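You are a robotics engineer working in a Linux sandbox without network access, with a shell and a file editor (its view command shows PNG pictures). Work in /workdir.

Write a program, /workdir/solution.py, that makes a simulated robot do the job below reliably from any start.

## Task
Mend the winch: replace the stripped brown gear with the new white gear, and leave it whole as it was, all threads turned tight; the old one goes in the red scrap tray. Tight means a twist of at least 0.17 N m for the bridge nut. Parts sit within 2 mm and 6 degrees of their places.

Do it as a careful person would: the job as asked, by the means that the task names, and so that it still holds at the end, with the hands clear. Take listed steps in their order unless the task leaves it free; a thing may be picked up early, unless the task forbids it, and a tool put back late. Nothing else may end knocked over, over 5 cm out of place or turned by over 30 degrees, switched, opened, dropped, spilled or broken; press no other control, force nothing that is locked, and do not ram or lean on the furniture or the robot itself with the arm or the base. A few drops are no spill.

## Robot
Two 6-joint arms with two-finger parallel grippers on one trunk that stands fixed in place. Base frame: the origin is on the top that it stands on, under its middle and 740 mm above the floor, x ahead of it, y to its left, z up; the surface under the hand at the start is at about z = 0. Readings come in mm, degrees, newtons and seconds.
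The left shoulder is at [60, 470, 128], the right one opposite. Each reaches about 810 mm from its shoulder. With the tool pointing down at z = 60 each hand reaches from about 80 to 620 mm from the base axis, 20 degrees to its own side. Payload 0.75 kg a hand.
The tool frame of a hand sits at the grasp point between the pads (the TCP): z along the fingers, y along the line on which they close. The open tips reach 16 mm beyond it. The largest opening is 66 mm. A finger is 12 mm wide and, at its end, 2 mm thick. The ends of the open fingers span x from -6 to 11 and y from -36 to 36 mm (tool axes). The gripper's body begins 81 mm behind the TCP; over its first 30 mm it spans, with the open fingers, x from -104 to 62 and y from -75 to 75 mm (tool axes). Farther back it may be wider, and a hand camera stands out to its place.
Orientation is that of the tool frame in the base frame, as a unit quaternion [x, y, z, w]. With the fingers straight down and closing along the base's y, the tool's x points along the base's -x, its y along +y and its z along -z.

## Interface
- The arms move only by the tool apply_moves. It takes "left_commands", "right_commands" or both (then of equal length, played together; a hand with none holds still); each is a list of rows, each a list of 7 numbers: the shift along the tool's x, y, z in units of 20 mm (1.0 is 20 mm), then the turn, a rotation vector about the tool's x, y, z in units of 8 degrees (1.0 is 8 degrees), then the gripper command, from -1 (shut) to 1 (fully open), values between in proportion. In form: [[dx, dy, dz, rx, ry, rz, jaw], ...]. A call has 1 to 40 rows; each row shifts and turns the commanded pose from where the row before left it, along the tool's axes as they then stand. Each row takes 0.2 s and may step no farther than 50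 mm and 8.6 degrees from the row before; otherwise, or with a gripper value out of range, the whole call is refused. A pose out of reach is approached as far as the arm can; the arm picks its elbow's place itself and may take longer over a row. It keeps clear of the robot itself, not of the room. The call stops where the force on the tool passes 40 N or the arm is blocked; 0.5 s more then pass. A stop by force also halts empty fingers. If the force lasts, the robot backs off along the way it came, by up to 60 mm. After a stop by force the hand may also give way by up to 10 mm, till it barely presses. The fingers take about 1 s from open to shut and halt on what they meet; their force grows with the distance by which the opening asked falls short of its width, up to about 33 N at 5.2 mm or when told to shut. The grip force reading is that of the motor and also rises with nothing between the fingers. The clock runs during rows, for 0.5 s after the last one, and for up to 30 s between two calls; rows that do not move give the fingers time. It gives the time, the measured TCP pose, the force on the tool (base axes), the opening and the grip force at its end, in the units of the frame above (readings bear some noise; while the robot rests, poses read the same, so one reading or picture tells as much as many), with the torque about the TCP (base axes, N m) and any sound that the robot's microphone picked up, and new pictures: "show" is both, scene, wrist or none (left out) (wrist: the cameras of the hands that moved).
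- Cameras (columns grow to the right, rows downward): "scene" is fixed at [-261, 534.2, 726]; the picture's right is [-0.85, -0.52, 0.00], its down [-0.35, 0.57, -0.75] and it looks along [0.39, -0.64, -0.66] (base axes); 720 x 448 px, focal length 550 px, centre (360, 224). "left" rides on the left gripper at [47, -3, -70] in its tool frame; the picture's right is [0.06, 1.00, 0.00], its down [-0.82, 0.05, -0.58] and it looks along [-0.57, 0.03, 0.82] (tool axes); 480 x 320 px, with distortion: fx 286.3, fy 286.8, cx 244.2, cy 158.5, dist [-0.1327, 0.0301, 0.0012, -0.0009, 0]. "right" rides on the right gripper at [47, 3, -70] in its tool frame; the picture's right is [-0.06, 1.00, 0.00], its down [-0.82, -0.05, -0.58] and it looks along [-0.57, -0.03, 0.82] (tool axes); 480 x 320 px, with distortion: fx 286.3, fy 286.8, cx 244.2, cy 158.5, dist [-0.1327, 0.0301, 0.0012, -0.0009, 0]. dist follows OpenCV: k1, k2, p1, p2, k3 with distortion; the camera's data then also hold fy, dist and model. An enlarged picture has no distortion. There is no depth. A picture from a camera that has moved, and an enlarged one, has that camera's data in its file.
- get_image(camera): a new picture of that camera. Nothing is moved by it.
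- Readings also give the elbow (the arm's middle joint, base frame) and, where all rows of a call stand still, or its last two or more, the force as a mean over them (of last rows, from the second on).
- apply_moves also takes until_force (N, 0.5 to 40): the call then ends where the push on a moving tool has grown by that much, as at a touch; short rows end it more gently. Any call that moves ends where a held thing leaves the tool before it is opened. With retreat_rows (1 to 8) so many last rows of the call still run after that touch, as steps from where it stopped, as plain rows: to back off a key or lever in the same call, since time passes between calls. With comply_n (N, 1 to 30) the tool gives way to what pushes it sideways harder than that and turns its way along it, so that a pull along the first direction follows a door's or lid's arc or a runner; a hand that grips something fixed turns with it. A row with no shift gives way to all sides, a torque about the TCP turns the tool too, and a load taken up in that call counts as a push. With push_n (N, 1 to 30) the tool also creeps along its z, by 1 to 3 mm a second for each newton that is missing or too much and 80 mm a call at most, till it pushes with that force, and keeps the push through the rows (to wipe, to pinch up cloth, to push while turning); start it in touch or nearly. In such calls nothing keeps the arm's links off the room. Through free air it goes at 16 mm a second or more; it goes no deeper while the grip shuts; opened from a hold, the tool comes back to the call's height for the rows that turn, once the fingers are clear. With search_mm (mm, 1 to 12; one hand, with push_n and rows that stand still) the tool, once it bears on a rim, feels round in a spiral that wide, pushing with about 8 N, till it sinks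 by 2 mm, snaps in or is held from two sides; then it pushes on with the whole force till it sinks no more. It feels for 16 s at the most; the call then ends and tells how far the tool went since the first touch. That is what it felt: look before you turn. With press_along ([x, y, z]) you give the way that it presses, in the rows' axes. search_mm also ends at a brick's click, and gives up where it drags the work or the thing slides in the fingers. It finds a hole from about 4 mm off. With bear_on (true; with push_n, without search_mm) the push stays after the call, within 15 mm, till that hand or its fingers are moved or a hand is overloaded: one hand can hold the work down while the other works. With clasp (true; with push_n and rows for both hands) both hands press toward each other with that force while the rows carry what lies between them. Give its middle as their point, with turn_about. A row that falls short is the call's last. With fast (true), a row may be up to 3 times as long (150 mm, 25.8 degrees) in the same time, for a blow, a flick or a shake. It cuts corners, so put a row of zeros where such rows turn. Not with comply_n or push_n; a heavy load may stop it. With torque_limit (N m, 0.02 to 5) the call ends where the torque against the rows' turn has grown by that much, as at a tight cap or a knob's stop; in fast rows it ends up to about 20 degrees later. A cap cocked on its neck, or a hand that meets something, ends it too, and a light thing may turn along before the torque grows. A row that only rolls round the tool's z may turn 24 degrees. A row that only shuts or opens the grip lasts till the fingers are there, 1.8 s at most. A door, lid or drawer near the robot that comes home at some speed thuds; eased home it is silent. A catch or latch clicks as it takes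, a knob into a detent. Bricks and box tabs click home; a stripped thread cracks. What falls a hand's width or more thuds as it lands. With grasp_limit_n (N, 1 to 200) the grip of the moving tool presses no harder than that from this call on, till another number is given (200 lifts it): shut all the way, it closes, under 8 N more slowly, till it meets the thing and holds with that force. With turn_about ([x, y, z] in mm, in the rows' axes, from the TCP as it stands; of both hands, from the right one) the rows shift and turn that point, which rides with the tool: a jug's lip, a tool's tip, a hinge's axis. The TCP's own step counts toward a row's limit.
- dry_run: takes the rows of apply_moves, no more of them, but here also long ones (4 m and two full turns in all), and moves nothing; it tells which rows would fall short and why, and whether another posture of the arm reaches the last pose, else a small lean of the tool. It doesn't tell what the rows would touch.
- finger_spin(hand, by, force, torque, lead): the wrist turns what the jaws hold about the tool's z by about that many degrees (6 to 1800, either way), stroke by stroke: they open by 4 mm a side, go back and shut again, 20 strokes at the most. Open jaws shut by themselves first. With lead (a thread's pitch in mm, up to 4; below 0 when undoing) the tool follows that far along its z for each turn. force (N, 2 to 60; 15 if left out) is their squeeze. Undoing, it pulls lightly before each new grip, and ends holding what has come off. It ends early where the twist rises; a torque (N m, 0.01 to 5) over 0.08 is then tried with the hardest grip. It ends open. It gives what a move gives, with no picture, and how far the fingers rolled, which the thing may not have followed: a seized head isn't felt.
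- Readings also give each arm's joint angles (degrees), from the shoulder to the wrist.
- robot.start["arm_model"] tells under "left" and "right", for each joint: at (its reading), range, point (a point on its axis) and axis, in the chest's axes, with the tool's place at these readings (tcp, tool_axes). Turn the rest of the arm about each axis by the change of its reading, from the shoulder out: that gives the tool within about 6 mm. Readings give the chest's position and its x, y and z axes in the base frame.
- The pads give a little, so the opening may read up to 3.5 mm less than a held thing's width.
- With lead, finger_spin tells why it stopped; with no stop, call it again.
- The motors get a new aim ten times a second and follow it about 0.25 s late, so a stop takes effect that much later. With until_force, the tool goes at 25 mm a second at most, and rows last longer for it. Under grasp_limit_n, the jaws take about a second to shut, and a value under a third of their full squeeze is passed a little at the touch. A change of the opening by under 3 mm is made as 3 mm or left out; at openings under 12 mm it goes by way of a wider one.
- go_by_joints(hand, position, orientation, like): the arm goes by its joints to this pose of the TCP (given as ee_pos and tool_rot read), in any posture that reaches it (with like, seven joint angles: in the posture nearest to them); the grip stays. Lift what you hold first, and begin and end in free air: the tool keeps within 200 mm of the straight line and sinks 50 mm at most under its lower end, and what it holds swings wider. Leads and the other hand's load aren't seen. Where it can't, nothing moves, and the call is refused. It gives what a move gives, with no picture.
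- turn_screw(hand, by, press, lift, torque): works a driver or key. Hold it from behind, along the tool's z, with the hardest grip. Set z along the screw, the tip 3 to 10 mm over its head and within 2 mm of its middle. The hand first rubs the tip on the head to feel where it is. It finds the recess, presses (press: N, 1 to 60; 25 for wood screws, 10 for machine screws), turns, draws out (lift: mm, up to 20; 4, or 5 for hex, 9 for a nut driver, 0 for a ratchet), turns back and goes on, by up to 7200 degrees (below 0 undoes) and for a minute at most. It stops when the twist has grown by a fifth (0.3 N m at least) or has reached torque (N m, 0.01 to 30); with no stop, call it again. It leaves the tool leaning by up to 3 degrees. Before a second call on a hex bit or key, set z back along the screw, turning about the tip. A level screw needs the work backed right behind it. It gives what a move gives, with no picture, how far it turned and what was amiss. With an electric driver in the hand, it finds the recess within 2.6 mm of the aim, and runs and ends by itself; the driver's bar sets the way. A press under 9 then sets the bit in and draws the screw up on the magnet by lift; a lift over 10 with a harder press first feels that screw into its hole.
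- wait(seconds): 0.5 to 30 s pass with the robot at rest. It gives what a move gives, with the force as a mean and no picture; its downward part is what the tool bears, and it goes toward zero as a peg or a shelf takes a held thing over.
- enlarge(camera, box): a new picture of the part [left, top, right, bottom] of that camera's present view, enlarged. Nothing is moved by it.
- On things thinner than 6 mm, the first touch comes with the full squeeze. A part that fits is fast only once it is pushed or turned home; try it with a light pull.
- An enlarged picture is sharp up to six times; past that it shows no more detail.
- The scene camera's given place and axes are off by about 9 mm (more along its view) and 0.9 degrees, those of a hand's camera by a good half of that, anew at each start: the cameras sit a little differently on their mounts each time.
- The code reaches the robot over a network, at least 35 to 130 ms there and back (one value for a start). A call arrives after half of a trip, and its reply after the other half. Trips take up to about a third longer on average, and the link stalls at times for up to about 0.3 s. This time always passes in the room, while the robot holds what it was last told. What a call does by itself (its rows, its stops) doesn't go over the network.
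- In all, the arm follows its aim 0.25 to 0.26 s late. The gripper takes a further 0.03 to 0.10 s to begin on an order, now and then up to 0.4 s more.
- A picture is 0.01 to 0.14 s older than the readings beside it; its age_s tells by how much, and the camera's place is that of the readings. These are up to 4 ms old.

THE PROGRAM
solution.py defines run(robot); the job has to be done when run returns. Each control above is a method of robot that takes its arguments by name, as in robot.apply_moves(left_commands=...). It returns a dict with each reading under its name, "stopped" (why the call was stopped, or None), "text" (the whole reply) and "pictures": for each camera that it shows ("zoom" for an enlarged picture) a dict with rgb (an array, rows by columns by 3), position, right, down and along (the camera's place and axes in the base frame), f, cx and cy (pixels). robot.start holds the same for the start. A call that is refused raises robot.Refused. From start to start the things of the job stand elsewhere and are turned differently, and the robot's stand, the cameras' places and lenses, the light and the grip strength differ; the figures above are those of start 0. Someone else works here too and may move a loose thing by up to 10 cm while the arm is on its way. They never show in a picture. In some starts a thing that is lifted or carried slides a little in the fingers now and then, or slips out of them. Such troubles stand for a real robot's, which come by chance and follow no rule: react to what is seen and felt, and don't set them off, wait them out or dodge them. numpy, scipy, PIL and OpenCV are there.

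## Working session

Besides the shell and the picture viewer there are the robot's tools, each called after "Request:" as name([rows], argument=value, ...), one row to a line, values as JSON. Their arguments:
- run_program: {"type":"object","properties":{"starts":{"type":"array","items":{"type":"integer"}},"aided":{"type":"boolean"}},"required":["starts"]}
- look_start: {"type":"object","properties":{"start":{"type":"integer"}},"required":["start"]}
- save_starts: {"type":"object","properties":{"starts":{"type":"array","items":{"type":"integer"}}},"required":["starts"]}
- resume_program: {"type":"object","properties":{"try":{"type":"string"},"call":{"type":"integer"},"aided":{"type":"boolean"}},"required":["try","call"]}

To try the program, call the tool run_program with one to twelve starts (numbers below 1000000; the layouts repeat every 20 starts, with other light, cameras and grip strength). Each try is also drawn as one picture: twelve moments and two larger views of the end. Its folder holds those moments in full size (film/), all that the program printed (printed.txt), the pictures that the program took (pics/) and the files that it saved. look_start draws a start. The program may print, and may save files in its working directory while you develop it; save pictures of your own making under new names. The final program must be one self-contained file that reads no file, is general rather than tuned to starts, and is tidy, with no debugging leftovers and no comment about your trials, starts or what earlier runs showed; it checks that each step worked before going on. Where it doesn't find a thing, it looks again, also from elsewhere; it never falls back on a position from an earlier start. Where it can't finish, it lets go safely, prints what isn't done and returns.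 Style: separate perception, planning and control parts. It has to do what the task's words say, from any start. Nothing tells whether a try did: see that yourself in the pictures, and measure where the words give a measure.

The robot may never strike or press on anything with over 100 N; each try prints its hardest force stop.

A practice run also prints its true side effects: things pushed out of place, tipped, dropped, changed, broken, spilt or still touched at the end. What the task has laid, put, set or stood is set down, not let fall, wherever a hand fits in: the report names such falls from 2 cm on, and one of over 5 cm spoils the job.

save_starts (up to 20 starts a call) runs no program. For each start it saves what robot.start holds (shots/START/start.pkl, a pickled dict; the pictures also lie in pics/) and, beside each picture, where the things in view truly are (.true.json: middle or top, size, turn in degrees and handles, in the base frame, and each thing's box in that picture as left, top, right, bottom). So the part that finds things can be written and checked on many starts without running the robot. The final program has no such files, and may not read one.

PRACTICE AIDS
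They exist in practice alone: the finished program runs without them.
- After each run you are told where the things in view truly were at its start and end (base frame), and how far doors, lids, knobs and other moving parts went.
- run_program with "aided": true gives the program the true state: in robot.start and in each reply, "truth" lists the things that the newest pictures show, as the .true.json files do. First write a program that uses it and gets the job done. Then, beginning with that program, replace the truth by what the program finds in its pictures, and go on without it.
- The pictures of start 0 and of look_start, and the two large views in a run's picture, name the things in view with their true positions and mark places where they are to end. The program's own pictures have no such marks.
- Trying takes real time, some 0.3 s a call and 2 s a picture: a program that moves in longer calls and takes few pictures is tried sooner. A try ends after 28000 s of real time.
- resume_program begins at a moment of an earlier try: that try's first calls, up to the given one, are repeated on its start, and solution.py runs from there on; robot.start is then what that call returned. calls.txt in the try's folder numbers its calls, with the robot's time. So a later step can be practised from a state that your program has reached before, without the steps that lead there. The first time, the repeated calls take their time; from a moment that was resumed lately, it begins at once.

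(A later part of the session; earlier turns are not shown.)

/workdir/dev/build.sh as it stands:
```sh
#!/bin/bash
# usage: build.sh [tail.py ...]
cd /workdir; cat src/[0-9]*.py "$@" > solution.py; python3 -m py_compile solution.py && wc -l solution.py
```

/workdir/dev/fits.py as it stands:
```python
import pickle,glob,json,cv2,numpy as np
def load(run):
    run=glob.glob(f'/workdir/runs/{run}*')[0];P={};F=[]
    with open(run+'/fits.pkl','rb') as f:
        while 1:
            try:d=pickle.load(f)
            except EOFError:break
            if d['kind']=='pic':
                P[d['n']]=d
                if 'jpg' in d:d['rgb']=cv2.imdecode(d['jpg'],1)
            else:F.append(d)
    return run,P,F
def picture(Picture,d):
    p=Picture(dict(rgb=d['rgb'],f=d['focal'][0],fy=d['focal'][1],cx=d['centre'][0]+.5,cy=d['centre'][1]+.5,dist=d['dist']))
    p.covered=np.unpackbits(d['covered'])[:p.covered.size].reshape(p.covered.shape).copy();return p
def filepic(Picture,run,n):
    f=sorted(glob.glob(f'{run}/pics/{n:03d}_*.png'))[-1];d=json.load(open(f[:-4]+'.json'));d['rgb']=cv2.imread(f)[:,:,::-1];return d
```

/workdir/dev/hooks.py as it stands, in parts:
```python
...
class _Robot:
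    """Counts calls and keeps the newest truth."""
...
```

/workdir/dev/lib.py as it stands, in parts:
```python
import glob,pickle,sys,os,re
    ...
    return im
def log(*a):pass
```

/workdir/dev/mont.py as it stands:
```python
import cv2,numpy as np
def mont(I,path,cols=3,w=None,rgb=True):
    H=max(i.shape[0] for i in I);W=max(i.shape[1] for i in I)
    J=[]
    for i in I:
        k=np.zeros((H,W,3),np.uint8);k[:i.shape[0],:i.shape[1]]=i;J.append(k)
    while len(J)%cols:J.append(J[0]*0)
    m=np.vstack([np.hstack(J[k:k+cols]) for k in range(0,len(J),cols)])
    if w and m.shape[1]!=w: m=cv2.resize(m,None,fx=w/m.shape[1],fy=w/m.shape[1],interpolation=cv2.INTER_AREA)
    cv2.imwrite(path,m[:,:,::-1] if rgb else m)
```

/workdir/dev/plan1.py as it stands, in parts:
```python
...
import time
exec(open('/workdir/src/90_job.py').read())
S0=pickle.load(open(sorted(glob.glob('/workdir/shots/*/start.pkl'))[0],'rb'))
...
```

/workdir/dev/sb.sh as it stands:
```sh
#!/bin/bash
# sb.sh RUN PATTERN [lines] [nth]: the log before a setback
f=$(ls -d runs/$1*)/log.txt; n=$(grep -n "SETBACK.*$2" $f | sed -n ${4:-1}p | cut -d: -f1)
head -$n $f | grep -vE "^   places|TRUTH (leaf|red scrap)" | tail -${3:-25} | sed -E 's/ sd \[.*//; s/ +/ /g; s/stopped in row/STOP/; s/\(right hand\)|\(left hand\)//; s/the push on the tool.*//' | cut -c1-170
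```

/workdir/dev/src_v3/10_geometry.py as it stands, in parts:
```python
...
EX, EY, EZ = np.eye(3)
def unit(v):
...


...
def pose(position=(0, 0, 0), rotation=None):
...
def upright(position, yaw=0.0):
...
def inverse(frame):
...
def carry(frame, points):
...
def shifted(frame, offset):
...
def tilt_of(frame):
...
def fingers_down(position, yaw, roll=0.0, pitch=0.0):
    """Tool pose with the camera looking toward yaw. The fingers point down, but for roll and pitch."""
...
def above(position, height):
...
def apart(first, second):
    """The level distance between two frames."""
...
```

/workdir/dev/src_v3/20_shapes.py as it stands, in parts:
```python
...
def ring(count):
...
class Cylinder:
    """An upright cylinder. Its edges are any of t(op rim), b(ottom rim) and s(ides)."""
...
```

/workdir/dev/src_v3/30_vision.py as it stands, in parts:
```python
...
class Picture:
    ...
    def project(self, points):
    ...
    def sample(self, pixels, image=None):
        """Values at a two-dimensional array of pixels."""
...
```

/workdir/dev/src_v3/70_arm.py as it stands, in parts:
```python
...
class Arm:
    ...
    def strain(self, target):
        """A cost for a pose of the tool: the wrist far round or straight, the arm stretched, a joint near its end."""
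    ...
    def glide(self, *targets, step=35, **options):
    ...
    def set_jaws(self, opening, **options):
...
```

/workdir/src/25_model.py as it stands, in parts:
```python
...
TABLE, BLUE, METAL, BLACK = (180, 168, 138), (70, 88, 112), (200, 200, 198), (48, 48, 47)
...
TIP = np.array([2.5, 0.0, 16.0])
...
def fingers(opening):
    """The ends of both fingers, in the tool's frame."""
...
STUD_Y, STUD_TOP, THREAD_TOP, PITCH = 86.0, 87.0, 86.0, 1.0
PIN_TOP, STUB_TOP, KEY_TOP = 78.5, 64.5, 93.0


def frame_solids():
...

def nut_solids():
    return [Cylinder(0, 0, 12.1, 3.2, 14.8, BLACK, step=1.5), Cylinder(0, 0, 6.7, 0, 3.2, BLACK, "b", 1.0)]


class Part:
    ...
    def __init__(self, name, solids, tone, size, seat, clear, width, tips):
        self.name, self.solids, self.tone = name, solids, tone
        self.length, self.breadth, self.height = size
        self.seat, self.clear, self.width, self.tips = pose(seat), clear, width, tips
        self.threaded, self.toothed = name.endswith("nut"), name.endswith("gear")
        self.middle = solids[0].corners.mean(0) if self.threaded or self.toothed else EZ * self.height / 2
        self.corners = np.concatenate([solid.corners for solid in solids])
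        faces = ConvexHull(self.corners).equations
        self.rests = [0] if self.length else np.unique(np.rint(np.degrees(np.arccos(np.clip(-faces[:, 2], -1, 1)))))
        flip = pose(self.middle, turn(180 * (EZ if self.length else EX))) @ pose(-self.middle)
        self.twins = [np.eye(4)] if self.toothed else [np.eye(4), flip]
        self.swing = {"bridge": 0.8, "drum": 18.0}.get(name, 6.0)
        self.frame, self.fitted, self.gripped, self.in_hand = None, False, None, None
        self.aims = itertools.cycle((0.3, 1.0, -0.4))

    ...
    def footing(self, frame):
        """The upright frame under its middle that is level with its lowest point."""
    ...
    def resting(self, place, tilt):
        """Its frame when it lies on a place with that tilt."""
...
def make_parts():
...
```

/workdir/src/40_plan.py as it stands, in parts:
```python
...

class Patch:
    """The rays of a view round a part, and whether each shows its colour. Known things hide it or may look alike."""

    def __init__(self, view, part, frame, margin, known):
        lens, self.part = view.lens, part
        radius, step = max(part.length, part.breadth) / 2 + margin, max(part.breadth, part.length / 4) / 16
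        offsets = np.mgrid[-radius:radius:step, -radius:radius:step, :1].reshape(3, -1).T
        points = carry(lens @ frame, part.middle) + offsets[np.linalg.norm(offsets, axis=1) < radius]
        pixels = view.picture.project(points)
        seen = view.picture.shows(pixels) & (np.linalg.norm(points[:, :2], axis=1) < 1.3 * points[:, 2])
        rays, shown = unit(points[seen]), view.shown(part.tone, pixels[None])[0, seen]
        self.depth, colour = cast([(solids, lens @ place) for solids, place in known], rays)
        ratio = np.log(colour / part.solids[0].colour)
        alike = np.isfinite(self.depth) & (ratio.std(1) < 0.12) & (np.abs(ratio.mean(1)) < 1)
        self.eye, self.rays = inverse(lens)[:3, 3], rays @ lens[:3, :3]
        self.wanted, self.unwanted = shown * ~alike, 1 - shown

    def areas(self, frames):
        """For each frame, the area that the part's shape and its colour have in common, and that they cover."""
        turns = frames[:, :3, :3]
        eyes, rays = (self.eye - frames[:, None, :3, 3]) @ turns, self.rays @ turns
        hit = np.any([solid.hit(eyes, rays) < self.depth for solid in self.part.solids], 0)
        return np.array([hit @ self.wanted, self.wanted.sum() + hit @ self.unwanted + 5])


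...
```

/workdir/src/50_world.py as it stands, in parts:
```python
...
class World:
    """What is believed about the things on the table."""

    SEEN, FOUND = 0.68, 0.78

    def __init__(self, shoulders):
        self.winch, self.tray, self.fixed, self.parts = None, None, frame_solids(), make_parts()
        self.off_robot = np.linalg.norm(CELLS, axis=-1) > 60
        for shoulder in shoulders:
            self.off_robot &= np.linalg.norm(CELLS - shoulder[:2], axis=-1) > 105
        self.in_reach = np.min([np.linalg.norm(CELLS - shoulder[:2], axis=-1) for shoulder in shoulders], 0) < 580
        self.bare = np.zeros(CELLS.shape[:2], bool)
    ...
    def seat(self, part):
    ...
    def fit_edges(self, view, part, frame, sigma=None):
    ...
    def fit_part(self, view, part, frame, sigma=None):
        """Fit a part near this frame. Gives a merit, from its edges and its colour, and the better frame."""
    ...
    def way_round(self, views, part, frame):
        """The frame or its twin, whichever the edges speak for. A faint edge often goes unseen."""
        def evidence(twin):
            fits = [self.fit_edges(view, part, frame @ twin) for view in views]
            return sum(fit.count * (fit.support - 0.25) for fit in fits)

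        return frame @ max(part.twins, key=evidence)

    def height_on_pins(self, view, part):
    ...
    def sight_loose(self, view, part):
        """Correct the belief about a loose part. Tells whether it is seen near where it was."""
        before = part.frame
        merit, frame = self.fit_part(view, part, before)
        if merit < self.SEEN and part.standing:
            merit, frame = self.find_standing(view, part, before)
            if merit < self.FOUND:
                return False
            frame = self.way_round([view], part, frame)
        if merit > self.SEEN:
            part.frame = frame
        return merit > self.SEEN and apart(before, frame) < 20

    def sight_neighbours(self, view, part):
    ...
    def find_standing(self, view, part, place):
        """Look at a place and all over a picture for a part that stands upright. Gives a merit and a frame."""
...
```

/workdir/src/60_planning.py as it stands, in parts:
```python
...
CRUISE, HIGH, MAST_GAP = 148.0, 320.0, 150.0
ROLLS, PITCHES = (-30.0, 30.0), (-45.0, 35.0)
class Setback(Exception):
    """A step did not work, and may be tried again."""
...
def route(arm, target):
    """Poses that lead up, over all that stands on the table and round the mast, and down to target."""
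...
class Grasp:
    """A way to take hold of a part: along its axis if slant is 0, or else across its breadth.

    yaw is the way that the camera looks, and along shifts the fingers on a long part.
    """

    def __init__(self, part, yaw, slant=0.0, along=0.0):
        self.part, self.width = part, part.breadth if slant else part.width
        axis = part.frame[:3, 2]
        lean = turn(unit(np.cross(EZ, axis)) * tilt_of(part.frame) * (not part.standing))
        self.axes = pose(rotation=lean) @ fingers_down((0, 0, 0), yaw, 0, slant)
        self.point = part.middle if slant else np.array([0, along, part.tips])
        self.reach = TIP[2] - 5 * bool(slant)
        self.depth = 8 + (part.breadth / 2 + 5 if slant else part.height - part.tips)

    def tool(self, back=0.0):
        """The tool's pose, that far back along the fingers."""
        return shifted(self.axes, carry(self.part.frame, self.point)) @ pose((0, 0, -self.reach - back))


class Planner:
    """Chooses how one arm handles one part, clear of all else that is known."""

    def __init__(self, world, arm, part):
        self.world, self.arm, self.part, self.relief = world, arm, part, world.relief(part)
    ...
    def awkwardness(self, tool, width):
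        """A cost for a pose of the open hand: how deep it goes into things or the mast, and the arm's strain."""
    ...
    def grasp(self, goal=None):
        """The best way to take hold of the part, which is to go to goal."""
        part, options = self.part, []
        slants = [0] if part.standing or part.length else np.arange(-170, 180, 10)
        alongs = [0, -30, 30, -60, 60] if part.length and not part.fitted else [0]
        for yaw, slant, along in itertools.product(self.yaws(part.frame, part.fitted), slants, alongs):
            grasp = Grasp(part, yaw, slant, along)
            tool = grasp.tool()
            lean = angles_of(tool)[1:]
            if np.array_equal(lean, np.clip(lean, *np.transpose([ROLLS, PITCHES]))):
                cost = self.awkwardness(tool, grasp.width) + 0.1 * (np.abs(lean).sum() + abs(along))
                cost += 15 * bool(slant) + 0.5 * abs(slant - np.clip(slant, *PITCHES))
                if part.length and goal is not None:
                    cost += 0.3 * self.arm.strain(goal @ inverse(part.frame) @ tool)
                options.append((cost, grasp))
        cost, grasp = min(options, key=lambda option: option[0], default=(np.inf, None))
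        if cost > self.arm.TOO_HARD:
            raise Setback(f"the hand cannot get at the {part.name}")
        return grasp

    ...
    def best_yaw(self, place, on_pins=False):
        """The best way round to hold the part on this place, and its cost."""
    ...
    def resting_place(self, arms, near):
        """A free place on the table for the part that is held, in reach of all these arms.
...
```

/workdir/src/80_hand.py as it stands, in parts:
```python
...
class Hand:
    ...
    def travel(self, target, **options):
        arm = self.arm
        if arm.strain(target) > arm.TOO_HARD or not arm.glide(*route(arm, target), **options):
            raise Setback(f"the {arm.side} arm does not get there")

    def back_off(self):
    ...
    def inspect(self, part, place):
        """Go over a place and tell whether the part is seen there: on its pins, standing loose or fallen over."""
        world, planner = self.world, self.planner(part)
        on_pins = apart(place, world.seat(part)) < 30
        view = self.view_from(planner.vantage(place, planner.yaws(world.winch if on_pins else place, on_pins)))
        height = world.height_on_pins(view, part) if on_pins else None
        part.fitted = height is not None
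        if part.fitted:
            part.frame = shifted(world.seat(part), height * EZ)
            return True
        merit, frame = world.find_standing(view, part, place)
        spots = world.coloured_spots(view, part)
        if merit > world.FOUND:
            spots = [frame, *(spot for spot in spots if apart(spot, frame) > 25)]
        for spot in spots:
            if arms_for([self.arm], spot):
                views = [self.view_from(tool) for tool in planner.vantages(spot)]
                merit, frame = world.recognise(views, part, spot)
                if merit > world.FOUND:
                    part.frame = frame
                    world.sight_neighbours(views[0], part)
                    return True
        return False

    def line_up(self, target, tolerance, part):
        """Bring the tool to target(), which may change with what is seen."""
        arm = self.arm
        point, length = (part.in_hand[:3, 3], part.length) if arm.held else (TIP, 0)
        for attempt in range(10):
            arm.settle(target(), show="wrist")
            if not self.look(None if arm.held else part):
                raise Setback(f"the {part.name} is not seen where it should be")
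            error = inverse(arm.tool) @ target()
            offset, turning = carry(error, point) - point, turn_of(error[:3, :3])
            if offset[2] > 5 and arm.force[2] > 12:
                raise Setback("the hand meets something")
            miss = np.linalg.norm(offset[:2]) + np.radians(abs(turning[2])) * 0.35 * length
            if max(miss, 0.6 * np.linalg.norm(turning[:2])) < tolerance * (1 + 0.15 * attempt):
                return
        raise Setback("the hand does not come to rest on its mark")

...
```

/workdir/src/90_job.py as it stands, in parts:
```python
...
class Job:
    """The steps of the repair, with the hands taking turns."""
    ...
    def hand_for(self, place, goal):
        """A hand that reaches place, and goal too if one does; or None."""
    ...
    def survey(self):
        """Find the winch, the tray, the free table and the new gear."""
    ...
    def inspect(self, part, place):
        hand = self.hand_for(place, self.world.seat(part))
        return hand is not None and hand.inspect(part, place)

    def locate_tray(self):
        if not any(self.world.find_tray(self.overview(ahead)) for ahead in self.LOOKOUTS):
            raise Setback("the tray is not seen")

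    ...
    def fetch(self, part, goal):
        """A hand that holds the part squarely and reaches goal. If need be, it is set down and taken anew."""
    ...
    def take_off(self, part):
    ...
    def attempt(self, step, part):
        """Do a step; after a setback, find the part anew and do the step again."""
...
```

View /workdir/runs/032_start142/film.png

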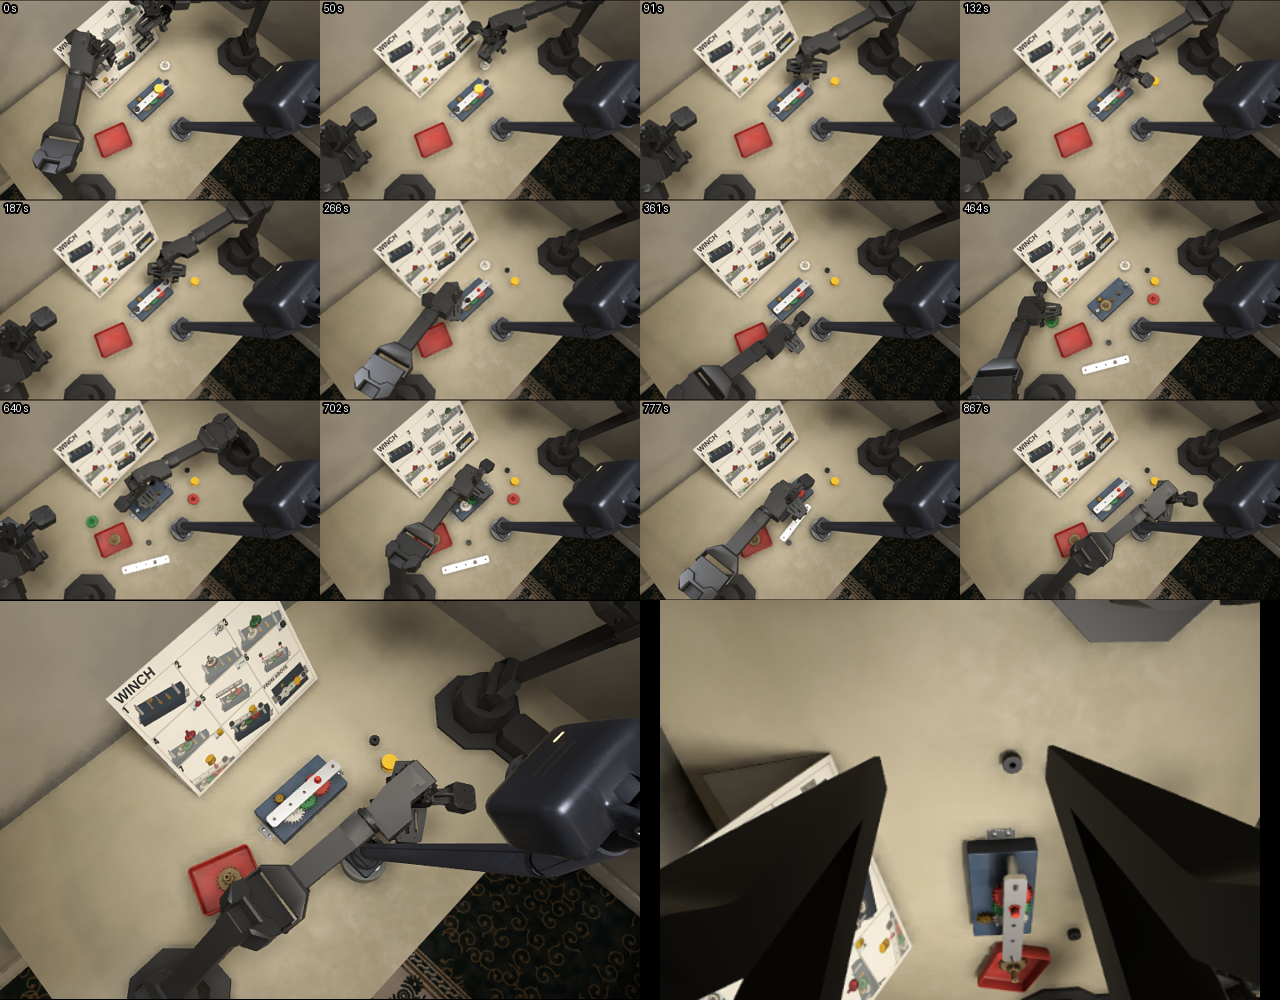

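```bash
cd /workdir; f=runs/032_start142/log.txt; grep -n "merit near nut\|rest near\|fallen\|TRUTH bridge nut0" $f | cut -c1-120 | tail -22 | head -16; grep -n "TRUTH bearing" $f | cut -c1-100
```

```text
347:      TRUTH bridge nut0 [184.0, 89.0, 122.0] 153.0 2
352:   rest near nut 1 [ 71. 145.] 0 [-88.1   0.1]
354:      TRUTH bridge nut0 [60.0, 139.0, 70.0] 17.0 1
359:      TRUTH bridge nut0 [61.0, 142.0, 31.0] 17.0 1
361:      TRUTH bridge nut0 [61.0, 142.0, 8.0] 17.0 1
363:      TRUTH bridge nut0 [61.0, 141.0, 8.0] 17.0 0
368:   merit near nut 1.13 [ 72.2 144.1  -6.3] 0.3 103
374:      TRUTH bridge nut0 [183.0, -229.0, 8.0] 17.0 0
394:      TRUTH bridge nut0 [61.0, 141.0, 8.0] 17.0 0
404:      TRUTH bridge nut0 [183.0, -229.0, 8.0] 17.0 0
409:      TRUTH bridge nut0 [61.0, 141.0, 8.0] 17.0 0
715:   fallen white gear 3 1.15 [  37.3 -230.9   -2.2] [ -2.   0. 100.] 1.0
1059:   fallen bridge 1 1.23 [109.5  58.1   2.4] [  3.  -1. 100.] 2.0
1061:   merit near nut 0.0 [ 72.2 144.1  -6.3] 0.3 103
1064:   merit near nut 0.0 [ 72.2 144.1  -6.3] 0.0 103
1066:   merit near nut 0.73 [190.1 108.5  -0.1] 0.2 0
4:      TRUTH bearing bridge [185.0, 0.0, 76.0] -90.0 0
386:      TRUTH bearing bridge [185.0, 0.0, 106.0] -90.0 0
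393:      TRUTH bearing bridge [5.0, 214.0, 62.0] -120.0 1
399:      TRUTH bearing bridge [3.0, 212.0, 27.0] -120.0 1
401:      TRUTH bearing bridge [4.0, 213.0, 4.0] -120.0 0
1020:      TRUTH bearing bridge [5.0, 212.0, 15.0] -120.0 0
1027:      TRUTH bearing bridge [133.0, 61.0, 138.0] -90.0 0
1029:      TRUTH bearing bridge [105.0, 56.0, 4.0] -81.0 180
1095:      TRUTH bearing bridge [105.0, 57.0, 14.0] -81.0 180
1102:      TRUTH bearing bridge [185.0, -2.0, 110.0] -90.0 179
1107:      TRUTH bearing bridge [186.0, 0.0, 99.0] -90.0 179
1112:      TRUTH bearing bridge [185.0, 1.0, 99.0] -90.0 179
1117:      TRUTH bearing bridge [187.0, -1.0, 100.0] -90.0 179
1122:      TRUTH bearing bridge [186.0, -2.0, 100.0] -90.0 179
1127:      TRUTH bearing bridge [186.0, -2.0, 101.0] -90.0 179
1132:      TRUTH bearing bridge [186.0, -2.0, 100.0] -90.0 179
1137:      TRUTH bearing bridge [186.0, -1.0, 98.0] -90.0 179
1142:      TRUTH bearing bridge [185.0, 1.0, 90.0] -90.0 179
1148:      TRUTH bearing bridge [185.0, -1.0, 90.0] -90.0 179
1150:      TRUTH bearing bridge [185.0, 0.0, 88.0] -90.0 179
1152:      TRUTH bearing bridge [185.0, 1.0, 85.0] -90.0 178
1157:      TRUTH bearing bridge [185.0, -1.0, 85.0] -90.0 177
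1160:      TRUTH bearing bridge [185.0, -1.0, 83.0] -90.0 177
1162:      TRUTH bearing bridge [185.0, 0.0, 83.0] -90.0 177
1167:      TRUTH bearing bridge [185.0, 0.0, 83.0] -90.0 176
1175:      TRUTH bearing bridge [185.0, 0.0, 82.0] -90.0 176
1177:      TRUTH bearing bridge [185.0, 0.0, 80.0] -91.0 177
1179:      TRUTH bearing bridge [185.0, -1.0, 76.0] -90.0 179
```

```bash
cd /workdir; dev/sb.sh 032_start140 "fingers meet" 22 2; grep "TRUTH bridge nut" runs/032_start140/log.txt | tail -3; cat dev/crop.py
```

```text
== take_hold 
 [292] r tool [ 304.1 -210.8 227.4] tilt [-0.4 0.3] yaw 92.1 lag [-0.2 -2.6 -3. -0.7 0.2 0.1] F [-5.5 -6.6 -5.5] M [0.16 0.01 0.1 ] w 47.0 0.1 
 [296] r tool [ 263.4 -208. 148.5] tilt [0.1 0.1] yaw -0.9 lag [ 2.4 -0.5 -3.4 -0.7 0.2 -0.2] F [6.6 4.8 0.3] M [-0.1 0.07 0.12] w 47.0 0.1 
 fit#37 sight_winch n=0 sup=0.00 [0. 0. 0. 0. 0. 0.]
 fit#37 fit_part n=116 sup=0.70 [-1.5 1.2 -1.4 0.8 6.6 -0. ]
 merit far nut 1.02 [ 301.4 -209.7 15.9] 173.1 -9
 [300] r tool [ 260.2 -211.1 57.1] tilt [ -0.5 -39.9] yaw -1.3 lag [ 1.9 -0.9 2.9 -0. -0.2 -0.4] F [1.6 0.9 3.9] M [-0.07 0.02 0.05] w 47.0 0.1 
 fit#38 sight_winch n=0 sup=0.00 [0. 0. 0. 0. 0. 0.]
 fit#38 fit_part n=133 sup=0.92 [ 5.2 6.1 0.7 -4.8 -2.9 0. ]
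 merit far nut 1.22 [ 305.7 -216.6 15.7] 174.5 -9
 [301] r tool [ 283.7 -216.1 35.1] tilt [ -0.2 -40.3] yaw -0.9 lag [ 0.8 2.6 2.4 0. -0.3 0.3] F [-0.6 0.8 3.4] M [-0.11 -0.06 0. ] w 47.0 0.0 
 fit#39 sight_winch n=0 sup=0.00 [0. 0. 0. 0. 0. 0.]
 fit#39 fit_part n=128 sup=0.92 [-0. -2.3 -0.1 0.1 0. -0. ]
 merit far nut 1.24 [ 306. -214.3 15.6] 174.5 -9
 [303] r tool [ 284.3 -214.8 34.9] tilt [ -0.3 -40.3] yaw -1.0 lag [ 1.9 2.3 2.6 0.2 -0.3 0.3] F [-0.7 1.7 4.4] M [-0.17 0.02 -0.05] w 47.0 0.0 
 fit#40 sight_winch n=0 sup=0.00 [0. 0. 0. 0. 0. 0.]
 fit#40 fit_part n=128 sup=0.88 [ 0.1 -0.1 0.1 -0.3 0.1 -0. ]
 merit far nut 1.2 [ 306.1 -214.3 15.5] 174.3 -9
 [305] r tool [ 294.4 -215. 20.9] tilt [ -0.5 -40.5] yaw -1.5 lag [-6.2 -3.4 4. -0.5 -0.1 -0. ] F [ 0.6 1.6 -0.8] M [-0.01 0.01 0.08] w 47.2 0.7 STOP 7 : the force on the
 [306] r tool [ 294.4 -214.9 20.9] tilt [ -0.4 -40.5] yaw -1.2 lag [-4.8 0. 5.3 0.2 -0.2 -0.1] F [-2.2 -0.4 1.5] M [-0.05 0.08 0.05] w 47.3 1.2 STOP 3 : the force on the 
 [308] r tool [ 294.2 -214.7 20.9] tilt [ -0.3 -40.6] yaw -1.4 lag [-4.8 0.3 5.3 0.3 -0.3 -0.2] F [-1.8 -1.8 2.2] M [-0.04 0.04 0. ] w 47.3 1.5 STOP 3 : the force on the 
SETBACK the fingers meet something at the far nut
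      TRUTH bridge nut1 [139.0, -140.0, 118.0] 142.0 2
      TRUTH bridge nut1 [195.0, -241.0, 141.0] 5.0 2
      TRUTH bridge nut1 [301.0, -201.0, 8.0] 156.0 180
"""crop.py RUN:n[:who-index] ... : enlarged crops round the fits of pictures"""
import sys;sys.path.insert(0,'/workdir/dev')
from lib import *
from fits import *
I=[];C={};half=int(os.environ.get('H',60));z=int(os.environ.get('Z',3))
for a in sys.argv[1:]:
    r,n,*k=a.split(':');n=int(n)
    if r not in C:C[r]=load(r)
    run,P,F=C[r];p=picture(Picture,P[n]);fs=[f for f in F if f['n']==n and f['who'] not in('sight_winch','calibrate')]
    f=fs[int(k[0])] if k else max(fs,key=lambda f:f['support']*len(f['pixels']));c=np.clip(p.project(carry(f['frame'],(0,0,7))).astype(int),half,p.size-half)
    p.rgb=255*(p.rgb/255)**float(os.environ.get('G',1))
    im=draw(p,[f['pixels']] if os.environ.get('O') else [],z)[(c[1]-half)*z:(c[1]+half)*z,(c[0]-half)*z:(c[0]+half)*z].copy();cv2.putText(im,a[-9:],(4,16),0,.5,(255,0,255),1);I.append(im)
mont(I,'/workdir/pics/m.png',max(1,1500//I[0].shape[1]))
```

```bash
cd /workdir; for s in 137 143; do f=runs/032_start$s/log.txt; n=$(grep -n "DROP off far nut" $f | cut -d: -f1); tail -n +$n $f | awk '/CHECKPOINT take_off/{exit} /fit#.*(evidence|sight_held)|^==|fallen/' | sed -E 's/ sd .*//; s/ +/ /g; s/\[.*//' | tail -22 | paste -sd'|' ; done; cat dev/fits.py
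```

```text
== locate far nut|== inspect far nut | fit#32 evidence n=83 sup=0.61 | fit#33 evidence n=81 sup=0.51 | fit#34 evidence n=84 sup=0.46 | fit#32 evidence n=62 sup=0.58 | fit#33 evidence n=50 sup=0.68 | fit#34 evidence n=39 sup=0.69 | fallen far nut 3 0.6 |== overview |== inspect far nut | fit#42 evidence n=89 sup=0.93 | fit#43 evidence n=89 sup=0.96 | fit#44 evidence n=90 sup=0.93 | fit#42 evidence n=116 sup=0.80 | fit#43 evidence n=117 sup=0.69 | fit#44 evidence n=116 sup=0.66 | fallen far nut 3 1.25 |== take_off far nut|== take_hold |== lift far nut|== set_down 
== back_off|== locate far nut|== inspect far nut |== overview |== inspect far nut | fit#29 evidence n=89 sup=0.99 | fit#30 evidence n=90 sup=0.98 | fit#31 evidence n=89 sup=0.97 | fit#29 evidence n=116 sup=0.70 | fit#30 evidence n=115 sup=0.67 | fit#31 evidence n=116 sup=0.69 | fallen far nut 3 1.29 |== take_off far nut|== take_hold |== lift far nut|== set_down 
import pickle,glob,json,cv2,numpy as np
def load(run):
    run=glob.glob(f'/workdir/runs/{run}*')[0];P={};F=[]
    with open(run+'/fits.pkl','rb') as f:
        while 1:
            try:d=pickle.load(f)
            except EOFError:break
            if d['kind']=='pic':
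                P[d['n']]=d
                if 'jpg' in d:d['rgb']=cv2.imdecode(d['jpg'],1)
            else:F.append(d)
    return run,P,F
def picture(Picture,d):
    p=Picture(dict(rgb=d['rgb'],f=d['focal'][0],fy=d['focal'][1],cx=d['centre'][0]+.5,cy=d['centre'][1]+.5,dist=d['dist']))
    p.covered=np.unpackbits(d['covered'])[:p.covered.size].reshape(p.covered.shape).copy();return p
def filepic(Picture,run,n):
    f=sorted(glob.glob(f'{run}/pics/{n:03d}_*.png'))[-1];d=json.load(open(f[:-4]+'.json'));d['rgb']=cv2.imread(f)[:,:,::-1];return d
```

```bash
cd /workdir; for s in 137 143; do f=runs/032_start$s/log.txt; n=$(grep -n "DROP off far nut" $f | cut -d: -f1); tail -n +$n $f | awk '/CHECKPOINT take_off/{exit} /fit#.*(fit_part|genexpr|listcomp)/{print $1} /^==/{print $2}' | uniq | tail -12 | paste -sd' '; done; grep -n "fit#" runs/032_start137/log.txt | awk '{print $3}' | sort | uniq -c
```

```text
fit#43 fit#44 take_off take_hold fit#45 fit#46 fit#47 lift fit#48 set_down fit#49 fit#50
fit#30 fit#31 take_off take_hold fit#32 fit#33 fit#34 lift fit#35 set_down fit#36 fit#37
    194 <genexpr>
      2 calibrate
     57 evidence
     12 find_winch
    298 fit_part
    247 sight_winch
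```

```bash
cd /workdir; G=0.5 H=62 Z=2 python3 dev/crop.py 032_start137:42 032_start137:43 032_start137:46 032_start137:47 032_start137:48 032_start137:50 032_start143:29 032_start143:30 032_start143:33 032_start143:34 032_start143:35 032_start143:37 032_start140:37 032_start140:38 032_start140:39 032_start142:20 032_start142:21 032_start142:22
```

```text
(no output)
```

View /workdir/pics/m.png

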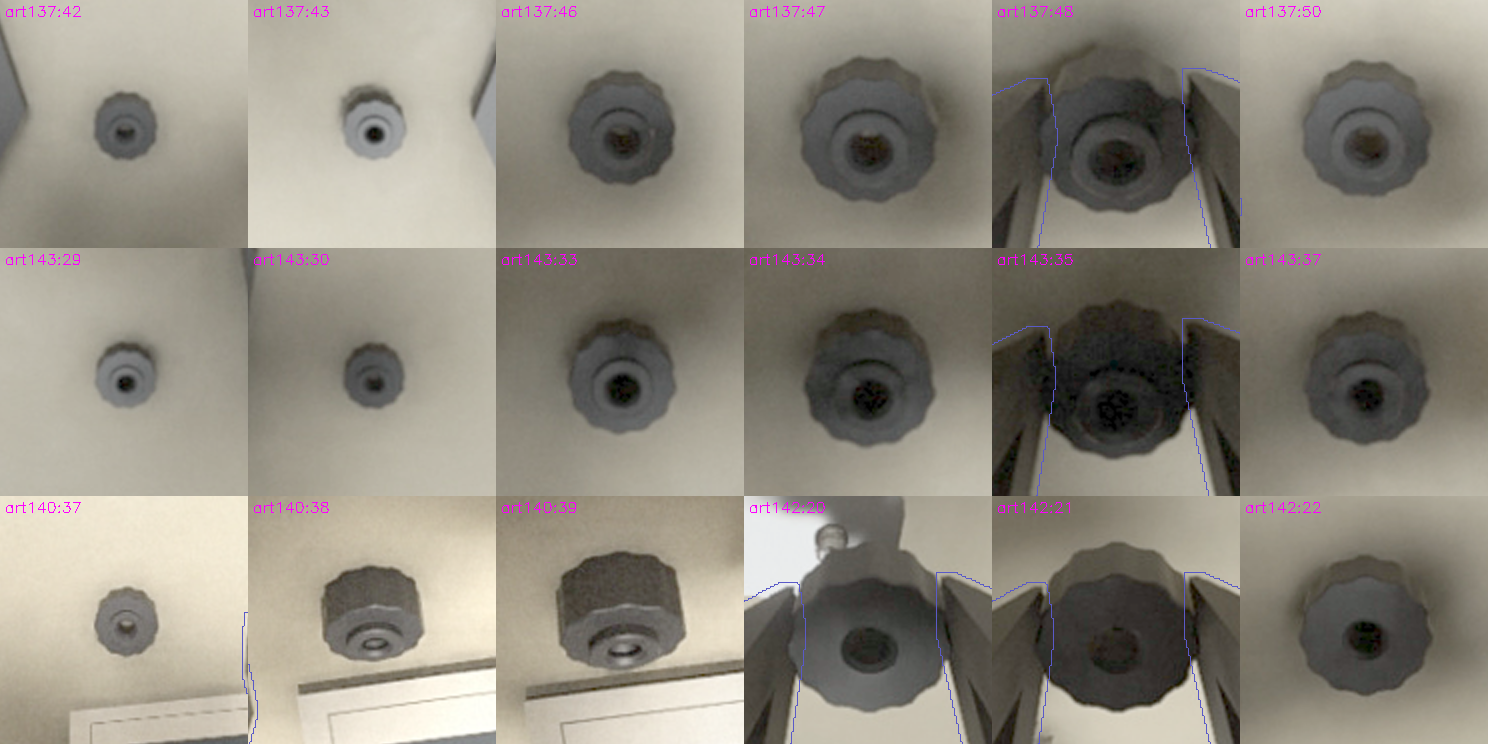

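```bash
cd /workdir; cat dev/lib.py; cat > dev/col2.py <<'E'
import sys;sys.path.insert(0,'/workdir/dev')
from lib import *
from fits import *
import re
nut=make_parts()['far nut']
def ridge(picture, frame):
    """frame: nut with collar toward the camera"""
    eye=inverse(frame)[:3,3]
    radial=ring(36); radial=radial[radial@unit(eye*[1,1,0])>0.45]
    radii=np.arange(4.2,10.3,0.3)
    pts=radii[:,None,None]*radial+[0,0,1.6]
    grey=np.log(picture.sample(picture.project(carry(frame,pts))).mean((1,2))+3)
    return max((grey[:-12]+grey[12:])/2-grey[6:-6]), np.max(np.minimum(grey[:-12],grey[12:])-grey[6:-6])
rows=[]
for r in sorted(glob.glob('runs/03[12]_*')):
    name=os.path.basename(r);run,P,F=load(name);L=open(r+'/log.txt').read().split('\n');k=-1;dropped=False
    for i,l in enumerate(L):
        if l.startswith('DROP off far nut') and name[-3:] in('137','140','143'):dropped=True
        if re.match(r'\s+fit#',l):k+=1
        m=re.match(r'\s+merit (far|near) nut ([\d.]+) \[.*\] ([\d.]+)',l)
        if m and float(m[2])>1.0 and not 10<float(m[3])<170:
            f=F[k];p=picture(Picture,P[f['n']]);fr=f['frame']
            if float(m[3])<10:fr=fr@nut.twins[1]
            eye=inverse(fr)[:3,3]
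            rows.append((name,f['n'],dropped and m[1]=='far',np.linalg.norm(eye),np.degrees(np.arctan2(np.hypot(*eye[:2]),-eye[2])),*ridge(p,fr)))
pickle.dump(rows,open('dev/col2.pkl','wb'))
A=np.array([r[2:] for r in rows],float)
for lo,hi in((0,130),(130,175),(175,400)):
  for up in(0,1):
    s=A[(A[:,0]==up)&(A[:,1]>=lo)&(A[:,1]<hi)]
    if len(s):print(lo,hi,up,len(s),'ang',np.percentile(s[:,2],[0,50,100]).round(),np.percentile(s[:,3],[0,5,50,95,99,100]).round(3),np.percentile(s[:,4],[0,5,50,95,99,100]).round(3))
E
python3 dev/col2.py
```

```text
import glob,pickle,sys,os,re
src=''.join(open(f).read() for f in sorted(glob.glob('/workdir/src/[0-8]*.py')))
exec(compile(src,'/workdir/src/all','exec'),globals())
from mont import mont
np.set_printoptions(precision=2,suppress=True,linewidth=200)
def draw(pic,outs,z=1,cols=((255,0,255),(0,255,255),(0,255,0),(255,128,0))):
    im=cv2.resize(pic.rgb.astype(np.uint8),None,fx=z,fy=z,interpolation=cv2.INTER_CUBIC)
    cov=cv2.resize(pic.covered,None,fx=z,fy=z,interpolation=cv2.INTER_NEAREST)
    cs,_=cv2.findContours(cov,cv2.RETR_LIST,cv2.CHAIN_APPROX_NONE);cv2.drawContours(im,cs,-1,(90,90,200),1)
    for k,o in enumerate(outs):
        for p in (o.pixels if hasattr(o,'pixels') else o):
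            q=(p+.5)*z-.5
            cv2.circle(im,(int(round(q[0]*8)),int(round(q[1]*8))),6,cols[k%len(cols)],-1,cv2.LINE_AA,3)
    return im
def log(*a):pass
0 130 0 129 ang [17. 26. 41.] [-0.02 -0.01  0.01  0.05  0.17  0.2 ] [-0.08 -0.06 -0.02  0.01  0.03  0.03]
0 130 1 48 ang [21. 26. 61.] [0.19 0.28 0.48 0.63 0.66 0.68] [0.14 0.25 0.42 0.58 0.63 0.66]
130 175 0 16 ang [19. 23. 40.] [-0.02 -0.01  0.01  0.04  0.04  0.04] [-0.07 -0.06 -0.03  0.02  0.03  0.03]
130 175 1 3 ang [21. 57. 57.] [0.45 0.48 0.69 0.74 0.75 0.75] [0.43 0.44 0.57 0.6  0.61 0.61]
175 400 0 91 ang [ 8. 23. 47.] [-0.01 -0.01 -0.    0.01  0.02  0.02] [-0.05 -0.03 -0.01  0.    0.01  0.02]
175 400 1 170 ang [ 7. 22. 42.] [0.1  0.14 0.22 0.27 0.29 0.33] [0.09 0.11 0.21 0.26 0.28 0.31]
```

```bash
cd /workdir; cp -r src dev/src_v4; python3 - <<'E'
import re
def sub(path, old, new):
    s=open(path).read(); assert s.count(old)==1,(path,old,s.count(old)); open(path,'w').write(s.replace(old,new))
M,W,P,H,J='src/25_model.py','src/50_world.py','src/60_planning.py','src/80_hand.py','src/90_job.py'
sub(M,'''        faces = ConvexHull(self.corners).equations
        self.rests = [0] if self.length else np.unique(np.rint(np.degrees(np.arccos(np.clip(-faces[:, 2], -1, 1)))))
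''','''        heights = np.array([carry(self.resting(np.eye(4), tilt), self.middle)[2] for tilt in range(-1, 182)])
        self.rests = [0] if self.length else np.flatnonzero(heights[1:-1] < np.minimum(heights[:-2], heights[2:]))
''')
sub(M,'''def nut_solids():
    return [Cylinder(0, 0, 12.1, 3.2, 14.8, BLACK, step=1.5), Cylinder(0, 0, 6.7, 0, 3.2, BLACK, "b", 1.0)]
''','''def nut_solids():
    return [Cylinder(0, 0, 12.1, COLLAR[1], 14.8, BLACK, step=1.5), Cylinder(0, 0, COLLAR[0], 0, COLLAR[1], BLACK, "b", 1)]
''')
sub(M,'''PIN_TOP, STUB_TOP, KEY_TOP = 78.5, 64.5, 93.0
''','''PIN_TOP, STUB_TOP, KEY_TOP = 78.5, 64.5, 93.0
COLLAR = (6.7, 3.2)
''')
s=open(M).read()
s=s.replace('''    return [Cylinder(0, 0, 12.1, COLLAR[1], 14.8, BLACK, step=1.5), Cylinder(0, 0, COLLAR[0], 0, COLLAR[1], BLACK, "b", 1)]
''','''    radius, height = COLLAR
    return [Cylinder(0, 0, 12.1, height, 14.8, BLACK, step=1.5), Cylinder(0, 0, radius, 0, height, BLACK, "b", 1.0)]
''');open(M,'w').write(s)
sub('src/40_plan.py','''class Patch:
''','''def collar_shade(view, frame):
    """By how much a nut's collar, were it here, is darker on the camera's side than the faces next to it."""
    frame, radial = view.lens @ frame, ring(36)
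    radial = radial[radial @ unit(inverse(frame)[:3, 3] * [1, 1, 0]) > 0.45]
    points = (COLLAR[0] + np.arange(-2.5, 3.6, 0.3))[:, None, None] * radial + EZ * COLLAR[1] / 2
    grey = np.log(view.picture.sample(view.picture.project(carry(frame, points))).mean((1, 2)) + 3)
    return np.max(np.minimum(grey[:-12], grey[12:]) - grey[6:-6])


class Patch:
''')
sub(W,'''        """The frame or its twin, whichever the edges speak for. A faint edge often goes unseen."""
        def evidence(twin):
            fits = [self.fit_edges(view, part, frame @ twin) for view in views]
            return sum(fit.count * (fit.support - 0.25) for fit in fits)

        return frame @ max(part.twins, key=evidence)
''','''        """The frame or its twin, whichever the pictures speak for. A faint edge often goes unseen."""
        def evidence(twin):
            fits = [self.fit_edges(view, part, twin) for view in views]
            return sum(fit.count * (fit.support - 0.25) for fit in fits)

        twins = sorted((frame @ twin for twin in part.twins), key=tilt_of)
        if part.threaded and tilt_of(twins[0]) < 30:
            return twins[int(np.median([collar_shade(view, twins[1]) for view in views]) > 0.07)]
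        return max(twins, key=evidence)
''')
sub(W,'''        """Correct the belief about a loose part. Tells whether it is seen near where it was."""
        before = part.frame
        merit, frame = self.fit_part(view, part, before)
        if merit < self.SEEN and part.standing:
            merit, frame = self.find_standing(view, part, before)
            if merit < self.FOUND:
                return False
            frame = self.way_round([view], part, frame)
        if merit > self.SEEN:
            part.frame = frame
        return merit > self.SEEN and apart(before, frame) < 20
''','''        """Correct the belief about a loose part. Tells whether it is seen near where it was, and the same way up."""
        before = part.frame
        merit, frame = self.fit_part(view, part, before)
        lost = merit < self.SEEN
        if lost and part.standing:
            merit, frame = self.find_standing(view, part, before)
        if lost and (merit < self.FOUND or apart(before, frame) > 45):
            return False
        part.frame = self.way_round([view], part, frame) if lost or (part.threaded and part.standing) else frame
        return apart(before, frame) < 20 and before[:3, 2] @ part.frame[:3, 2] > 0
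''')
sub(P,'''        self.depth = 8 + (part.breadth / 2 + 5 if slant else part.height - part.tips)

    def tool(self, back=0.0):
        """The tool's pose, that far back along the fingers."""
        return shifted(self.axes, carry(self.part.frame, self.point)) @ pose((0, 0, -self.reach - back))
''','''        self.depth = 8 + (part.breadth / 2 + 5 if slant else part.height - part.tips)
        self.rise = 0.0
        if not part.standing:
            tips = carry(self.tool(), [(x, y * (self.width / 2 + 8), TIP[2]) for x in (-6, 11) for y in (-1, 1)])
            self.rise = max(part.footing(part.frame)[2, 3] + 1.5 - tips[:, 2].min(), 0)

    def tool(self, back=0.0):
        """The tool's pose, that far back along the fingers."""
        place = carry(self.part.frame, self.point) + self.rise * EZ
        return shifted(self.axes, place) @ pose((0, 0, -self.reach - back))
''')
sub(P,'''    yaw is the way that the camera looks, and along shifts the fingers on a long part.
''','''    yaw is the way that the camera looks, and along shifts the fingers on a long part.
    On a part that has fallen over, the fingertips rise enough to stay off what it lies on.
''')
sub(P,'''                cost += 15 * bool(slant) + 0.5 * abs(slant - np.clip(slant, *PITCHES))
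''','''                cost += 15 * bool(slant) + 0.5 * abs(slant - np.clip(slant, *PITCHES)) + grasp.rise
''')
sub(H,'''        arm = self.arm
        if arm.strain(target) > arm.TOO_HARD or not arm.glide(*route(arm, target), **options):
            raise Setback(f"the {arm.side} arm does not get there")
''','''        """Go to target by a safe route. Where that does not go, the hand comes back."""
        arm = self.arm
        start = shifted(arm.tool, max(CRUISE - arm.tool[2, 3], 0) * EZ)
        if arm.strain(target) < arm.TOO_HARD:
            if arm.glide(*route(arm, target), **options):
                return
            arm.glide(*route(arm, start))
        raise Setback(f"the {arm.side} arm does not get there")
''')
sub(J,'''        hand = self.hand_for(place, self.world.seat(part))
        return hand is not None and hand.inspect(part, place)
''','''        hand = self.hand_for(place, self.world.seat(part))
        try:
            return hand is not None and hand.inspect(part, place)
        except Setback:
            return False
''')
E
python3 - <<'E'
import sys;sys.path.insert(0,'/workdir/dev')
from lib import *
for n,p in make_parts().items():print(n,p.rests,p.middle)
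E
dev/sb.sh 032_start139 "cannot get at" 8; grep -n "TRUTH new white\|TRUTH white" runs/032_start139/log.txt | head -4; grep "grasp white" runs/032_start139/log.txt; dev/sb.sh 032_start141 "come to rest" 14
```

```text
drum [  0  90 180] [ 0.  0. 11.]
far nut [  0  90 180] [-0. -0.  9.]
near nut [  0  90 180] [-0. -0.  9.]
bridge [0] [0. 0. 4.]
red gear [  0  90 121 180] [-0.   -0.    3.75]
green gear [  0  90 132 180] [-0.   -0.    3.75]
brown gear [  0  90 122 180] [-0.   -0.    3.75]
white gear [  0  90 122 180] [-0.   -0.    3.75]
 fit#144 fit_part n=75 sup=0.29 [ 2.8 -2.8 1.4 -0.4 2.1 0. ]
 merit white gear 0.48 [ 487.6 -170.5 39.4] 177.9 156
 fit#142 evidence n=51 sup=0.78 [-0.5 -0.1 0.4 -0.1 1.5 -0. ]
 fit#143 evidence n=48 sup=0.54 [ 5.6 -0.7 -0.4 0.2 -0.4 0. ]
 fit#144 evidence n=121 sup=0.65 [ 8.6 4. 1.7 1.5 -4.9 -0. ]
 fallen white gear 3 0.79 [ 467.4 -171.7 28.3] [100. -1. -7.] 93.7
== put_on white gear
SETBACK the hand cannot get at the white gear
1:      TRUTH white gear [371.0, -199.0, 20.0] 101.0 0
1169:      TRUTH white gear [321.0, -235.0, 20.0] 101.0 0
1182:      TRUTH white gear [293.0, -255.0, 20.0] 102.0 0
1327:      TRUTH white gear [293.0, -256.0, 20.0] 110.0 0
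   grasp white gear [86.1  0.   0. ] [ 0  0 24] 14 1.4
   grasp white gear [42.5  0.   0. ] [ 0  0 24] 14 0.1
 [775] r tool [189. -71.2 113.1] tilt [0. 0.1] yaw 90.4 lag [-1.6 -1.9 2.5 -0.1 0.1 0.1] F [-1.9 -1.1 0.9] M [ 0.2 0. -0.14] w 29.3 32.7 
 fit#142 <genexpr> n=100 sup=0.97 [-0.4 -0. 0.2 0. -0.1 0.2]
 fit#142 <genexpr> n=100 sup=0.97 [-0.4 -0.1 0.3 0.1 -0.2 0.2]
 fit#142 sight_winch n=74 sup=0.93 [ 0.8 0.4 0.1 -0.2 0.5 -0.1]
 TRUTH bearing bridge [185.0, -98.0, 101.0] -90.0 1
 [777] r tool [187.9 -68.8 115. ] tilt [0.4 0.2] yaw 90.5 lag [-2.6 0.2 4. 0.2 0.3 0.3] F [-0.2 0.9 2.2] M [-0.09 0.11 -0.11] w 29.3 33.5 
 fit#143 <genexpr> n=100 sup=0.98 [-0.4 -0. 0.2 0. -0.1 0.2]
 fit#143 <genexpr> n=100 sup=0.97 [-0.4 -0. 0.3 0. -0.2 0.2]
 fit#143 sight_winch n=74 sup=0.99 [ 0.7 0.2 0.4 -0.1 0.5 0. ]
 [778] r tool [187.9 -69.2 114.5] tilt [ 0.1 -0. ] yaw 90.2 lag [-2.7 0.4 4. 0. 0.1 -0. ] F [-0.6 1. 3.2] M [-0.06 0.13 -0.17] w 29.3 32.8 
 fit#144 <genexpr> n=100 sup=0.97 [-0.4 -0. 0.2 -0. -0.2 0.2]
 fit#144 <genexpr> n=100 sup=0.96 [-0.4 -0. 0.3 -0. -0.2 0.2]
 fit#144 sight_winch n=75 sup=0.99 [ 0.9 0.2 0.3 -0.1 0.6 -0.2]
SETBACK the hand does not come to rest on its mark
```

```bash
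cd /workdir; python3 - <<'E'
def sub(path, old, new):
    s=open(path).read(); assert s.count(old)==1,(path,old,s.count(old)); open(path,'w').write(s.replace(old,new))
sub('src/50_world.py','SEEN, FOUND = 0.68, 0.78','SEEN, FOUND, KNOWN = 0.68, 0.78, 0.83')
sub('src/80_hand.py','''                if merit > world.FOUND:
                    part.frame = frame
''','''                if merit > world.KNOWN:
                    part.frame = frame
''')
sub('src/80_hand.py','for attempt in range(10):','for attempt in range(16):')
E
cat > dev/t_tort.py <<'E'


# ---------------------------------------------------------------- test: drop one part again and again
_RNG = np.random.default_rng()
_PLAN = [("drum", 0), ("far nut", 4)]
def _drop(job, part):
    hand = job.fetch(part, job.world.seat(part)); arm = hand.arm
    planner = hand.planner(part); place = planner.resting_place([arm], job.world.seat(part)); yaw = planner.best_yaw(place)[0]
    p = place[:3, 3] + np.r_[_RNG.uniform(-25, 25, 2), 0]
    lean = (_RNG.uniform(-20, 20), _RNG.choice([-45, 35])) if not part.length else (0, 0)
    tool = fingers_down(above(p, _RNG.uniform(90, 150)), yaw, *lean)
    if planner.awkwardness(tool, 0) > 20: tool = fingers_down(above(p, 150), yaw); lean = 0
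    hand.travel(tool)
    log("DROP off", part.name, p, np.array(lean))
    arm.set_jaws(66); arm.held = None; arm.robot.wait(seconds=2); arm.robot.get_image(camera="scene")
    part.frame = upright(above(p, 0))
def run(robot):
    job = Job(_Robot(robot))
    try:
        job.survey()
        for name, count in _PLAN:
            part = job.world.parts[name]
            job.attempt(job.take_off, part)
            for k in range(count):
                first = [True]
                def drop(part):
                    if first: _drop(job, part); first.clear(); raise Setback("slipped out")
                    job.take_off(part)
                job.attempt(drop, part)
                log("RESULT", name, [(t["centre"], t.get("tilt")) for t in job.arms[0].robot.truth.values() if np.linalg.norm(t["centre"][:2] - part.frame[:2, 3]) < 40])
    except Setback as s:
        print("FAILED", s)
    except Exception as e:
        import traceback; log(traceback.format_exc()); print("CRASH", repr(e)[:100])
Job.TRIES = 9
E
dev/build.sh dev/hooks.py dev/t_tort.py
```

```text
2078 solution.py
```

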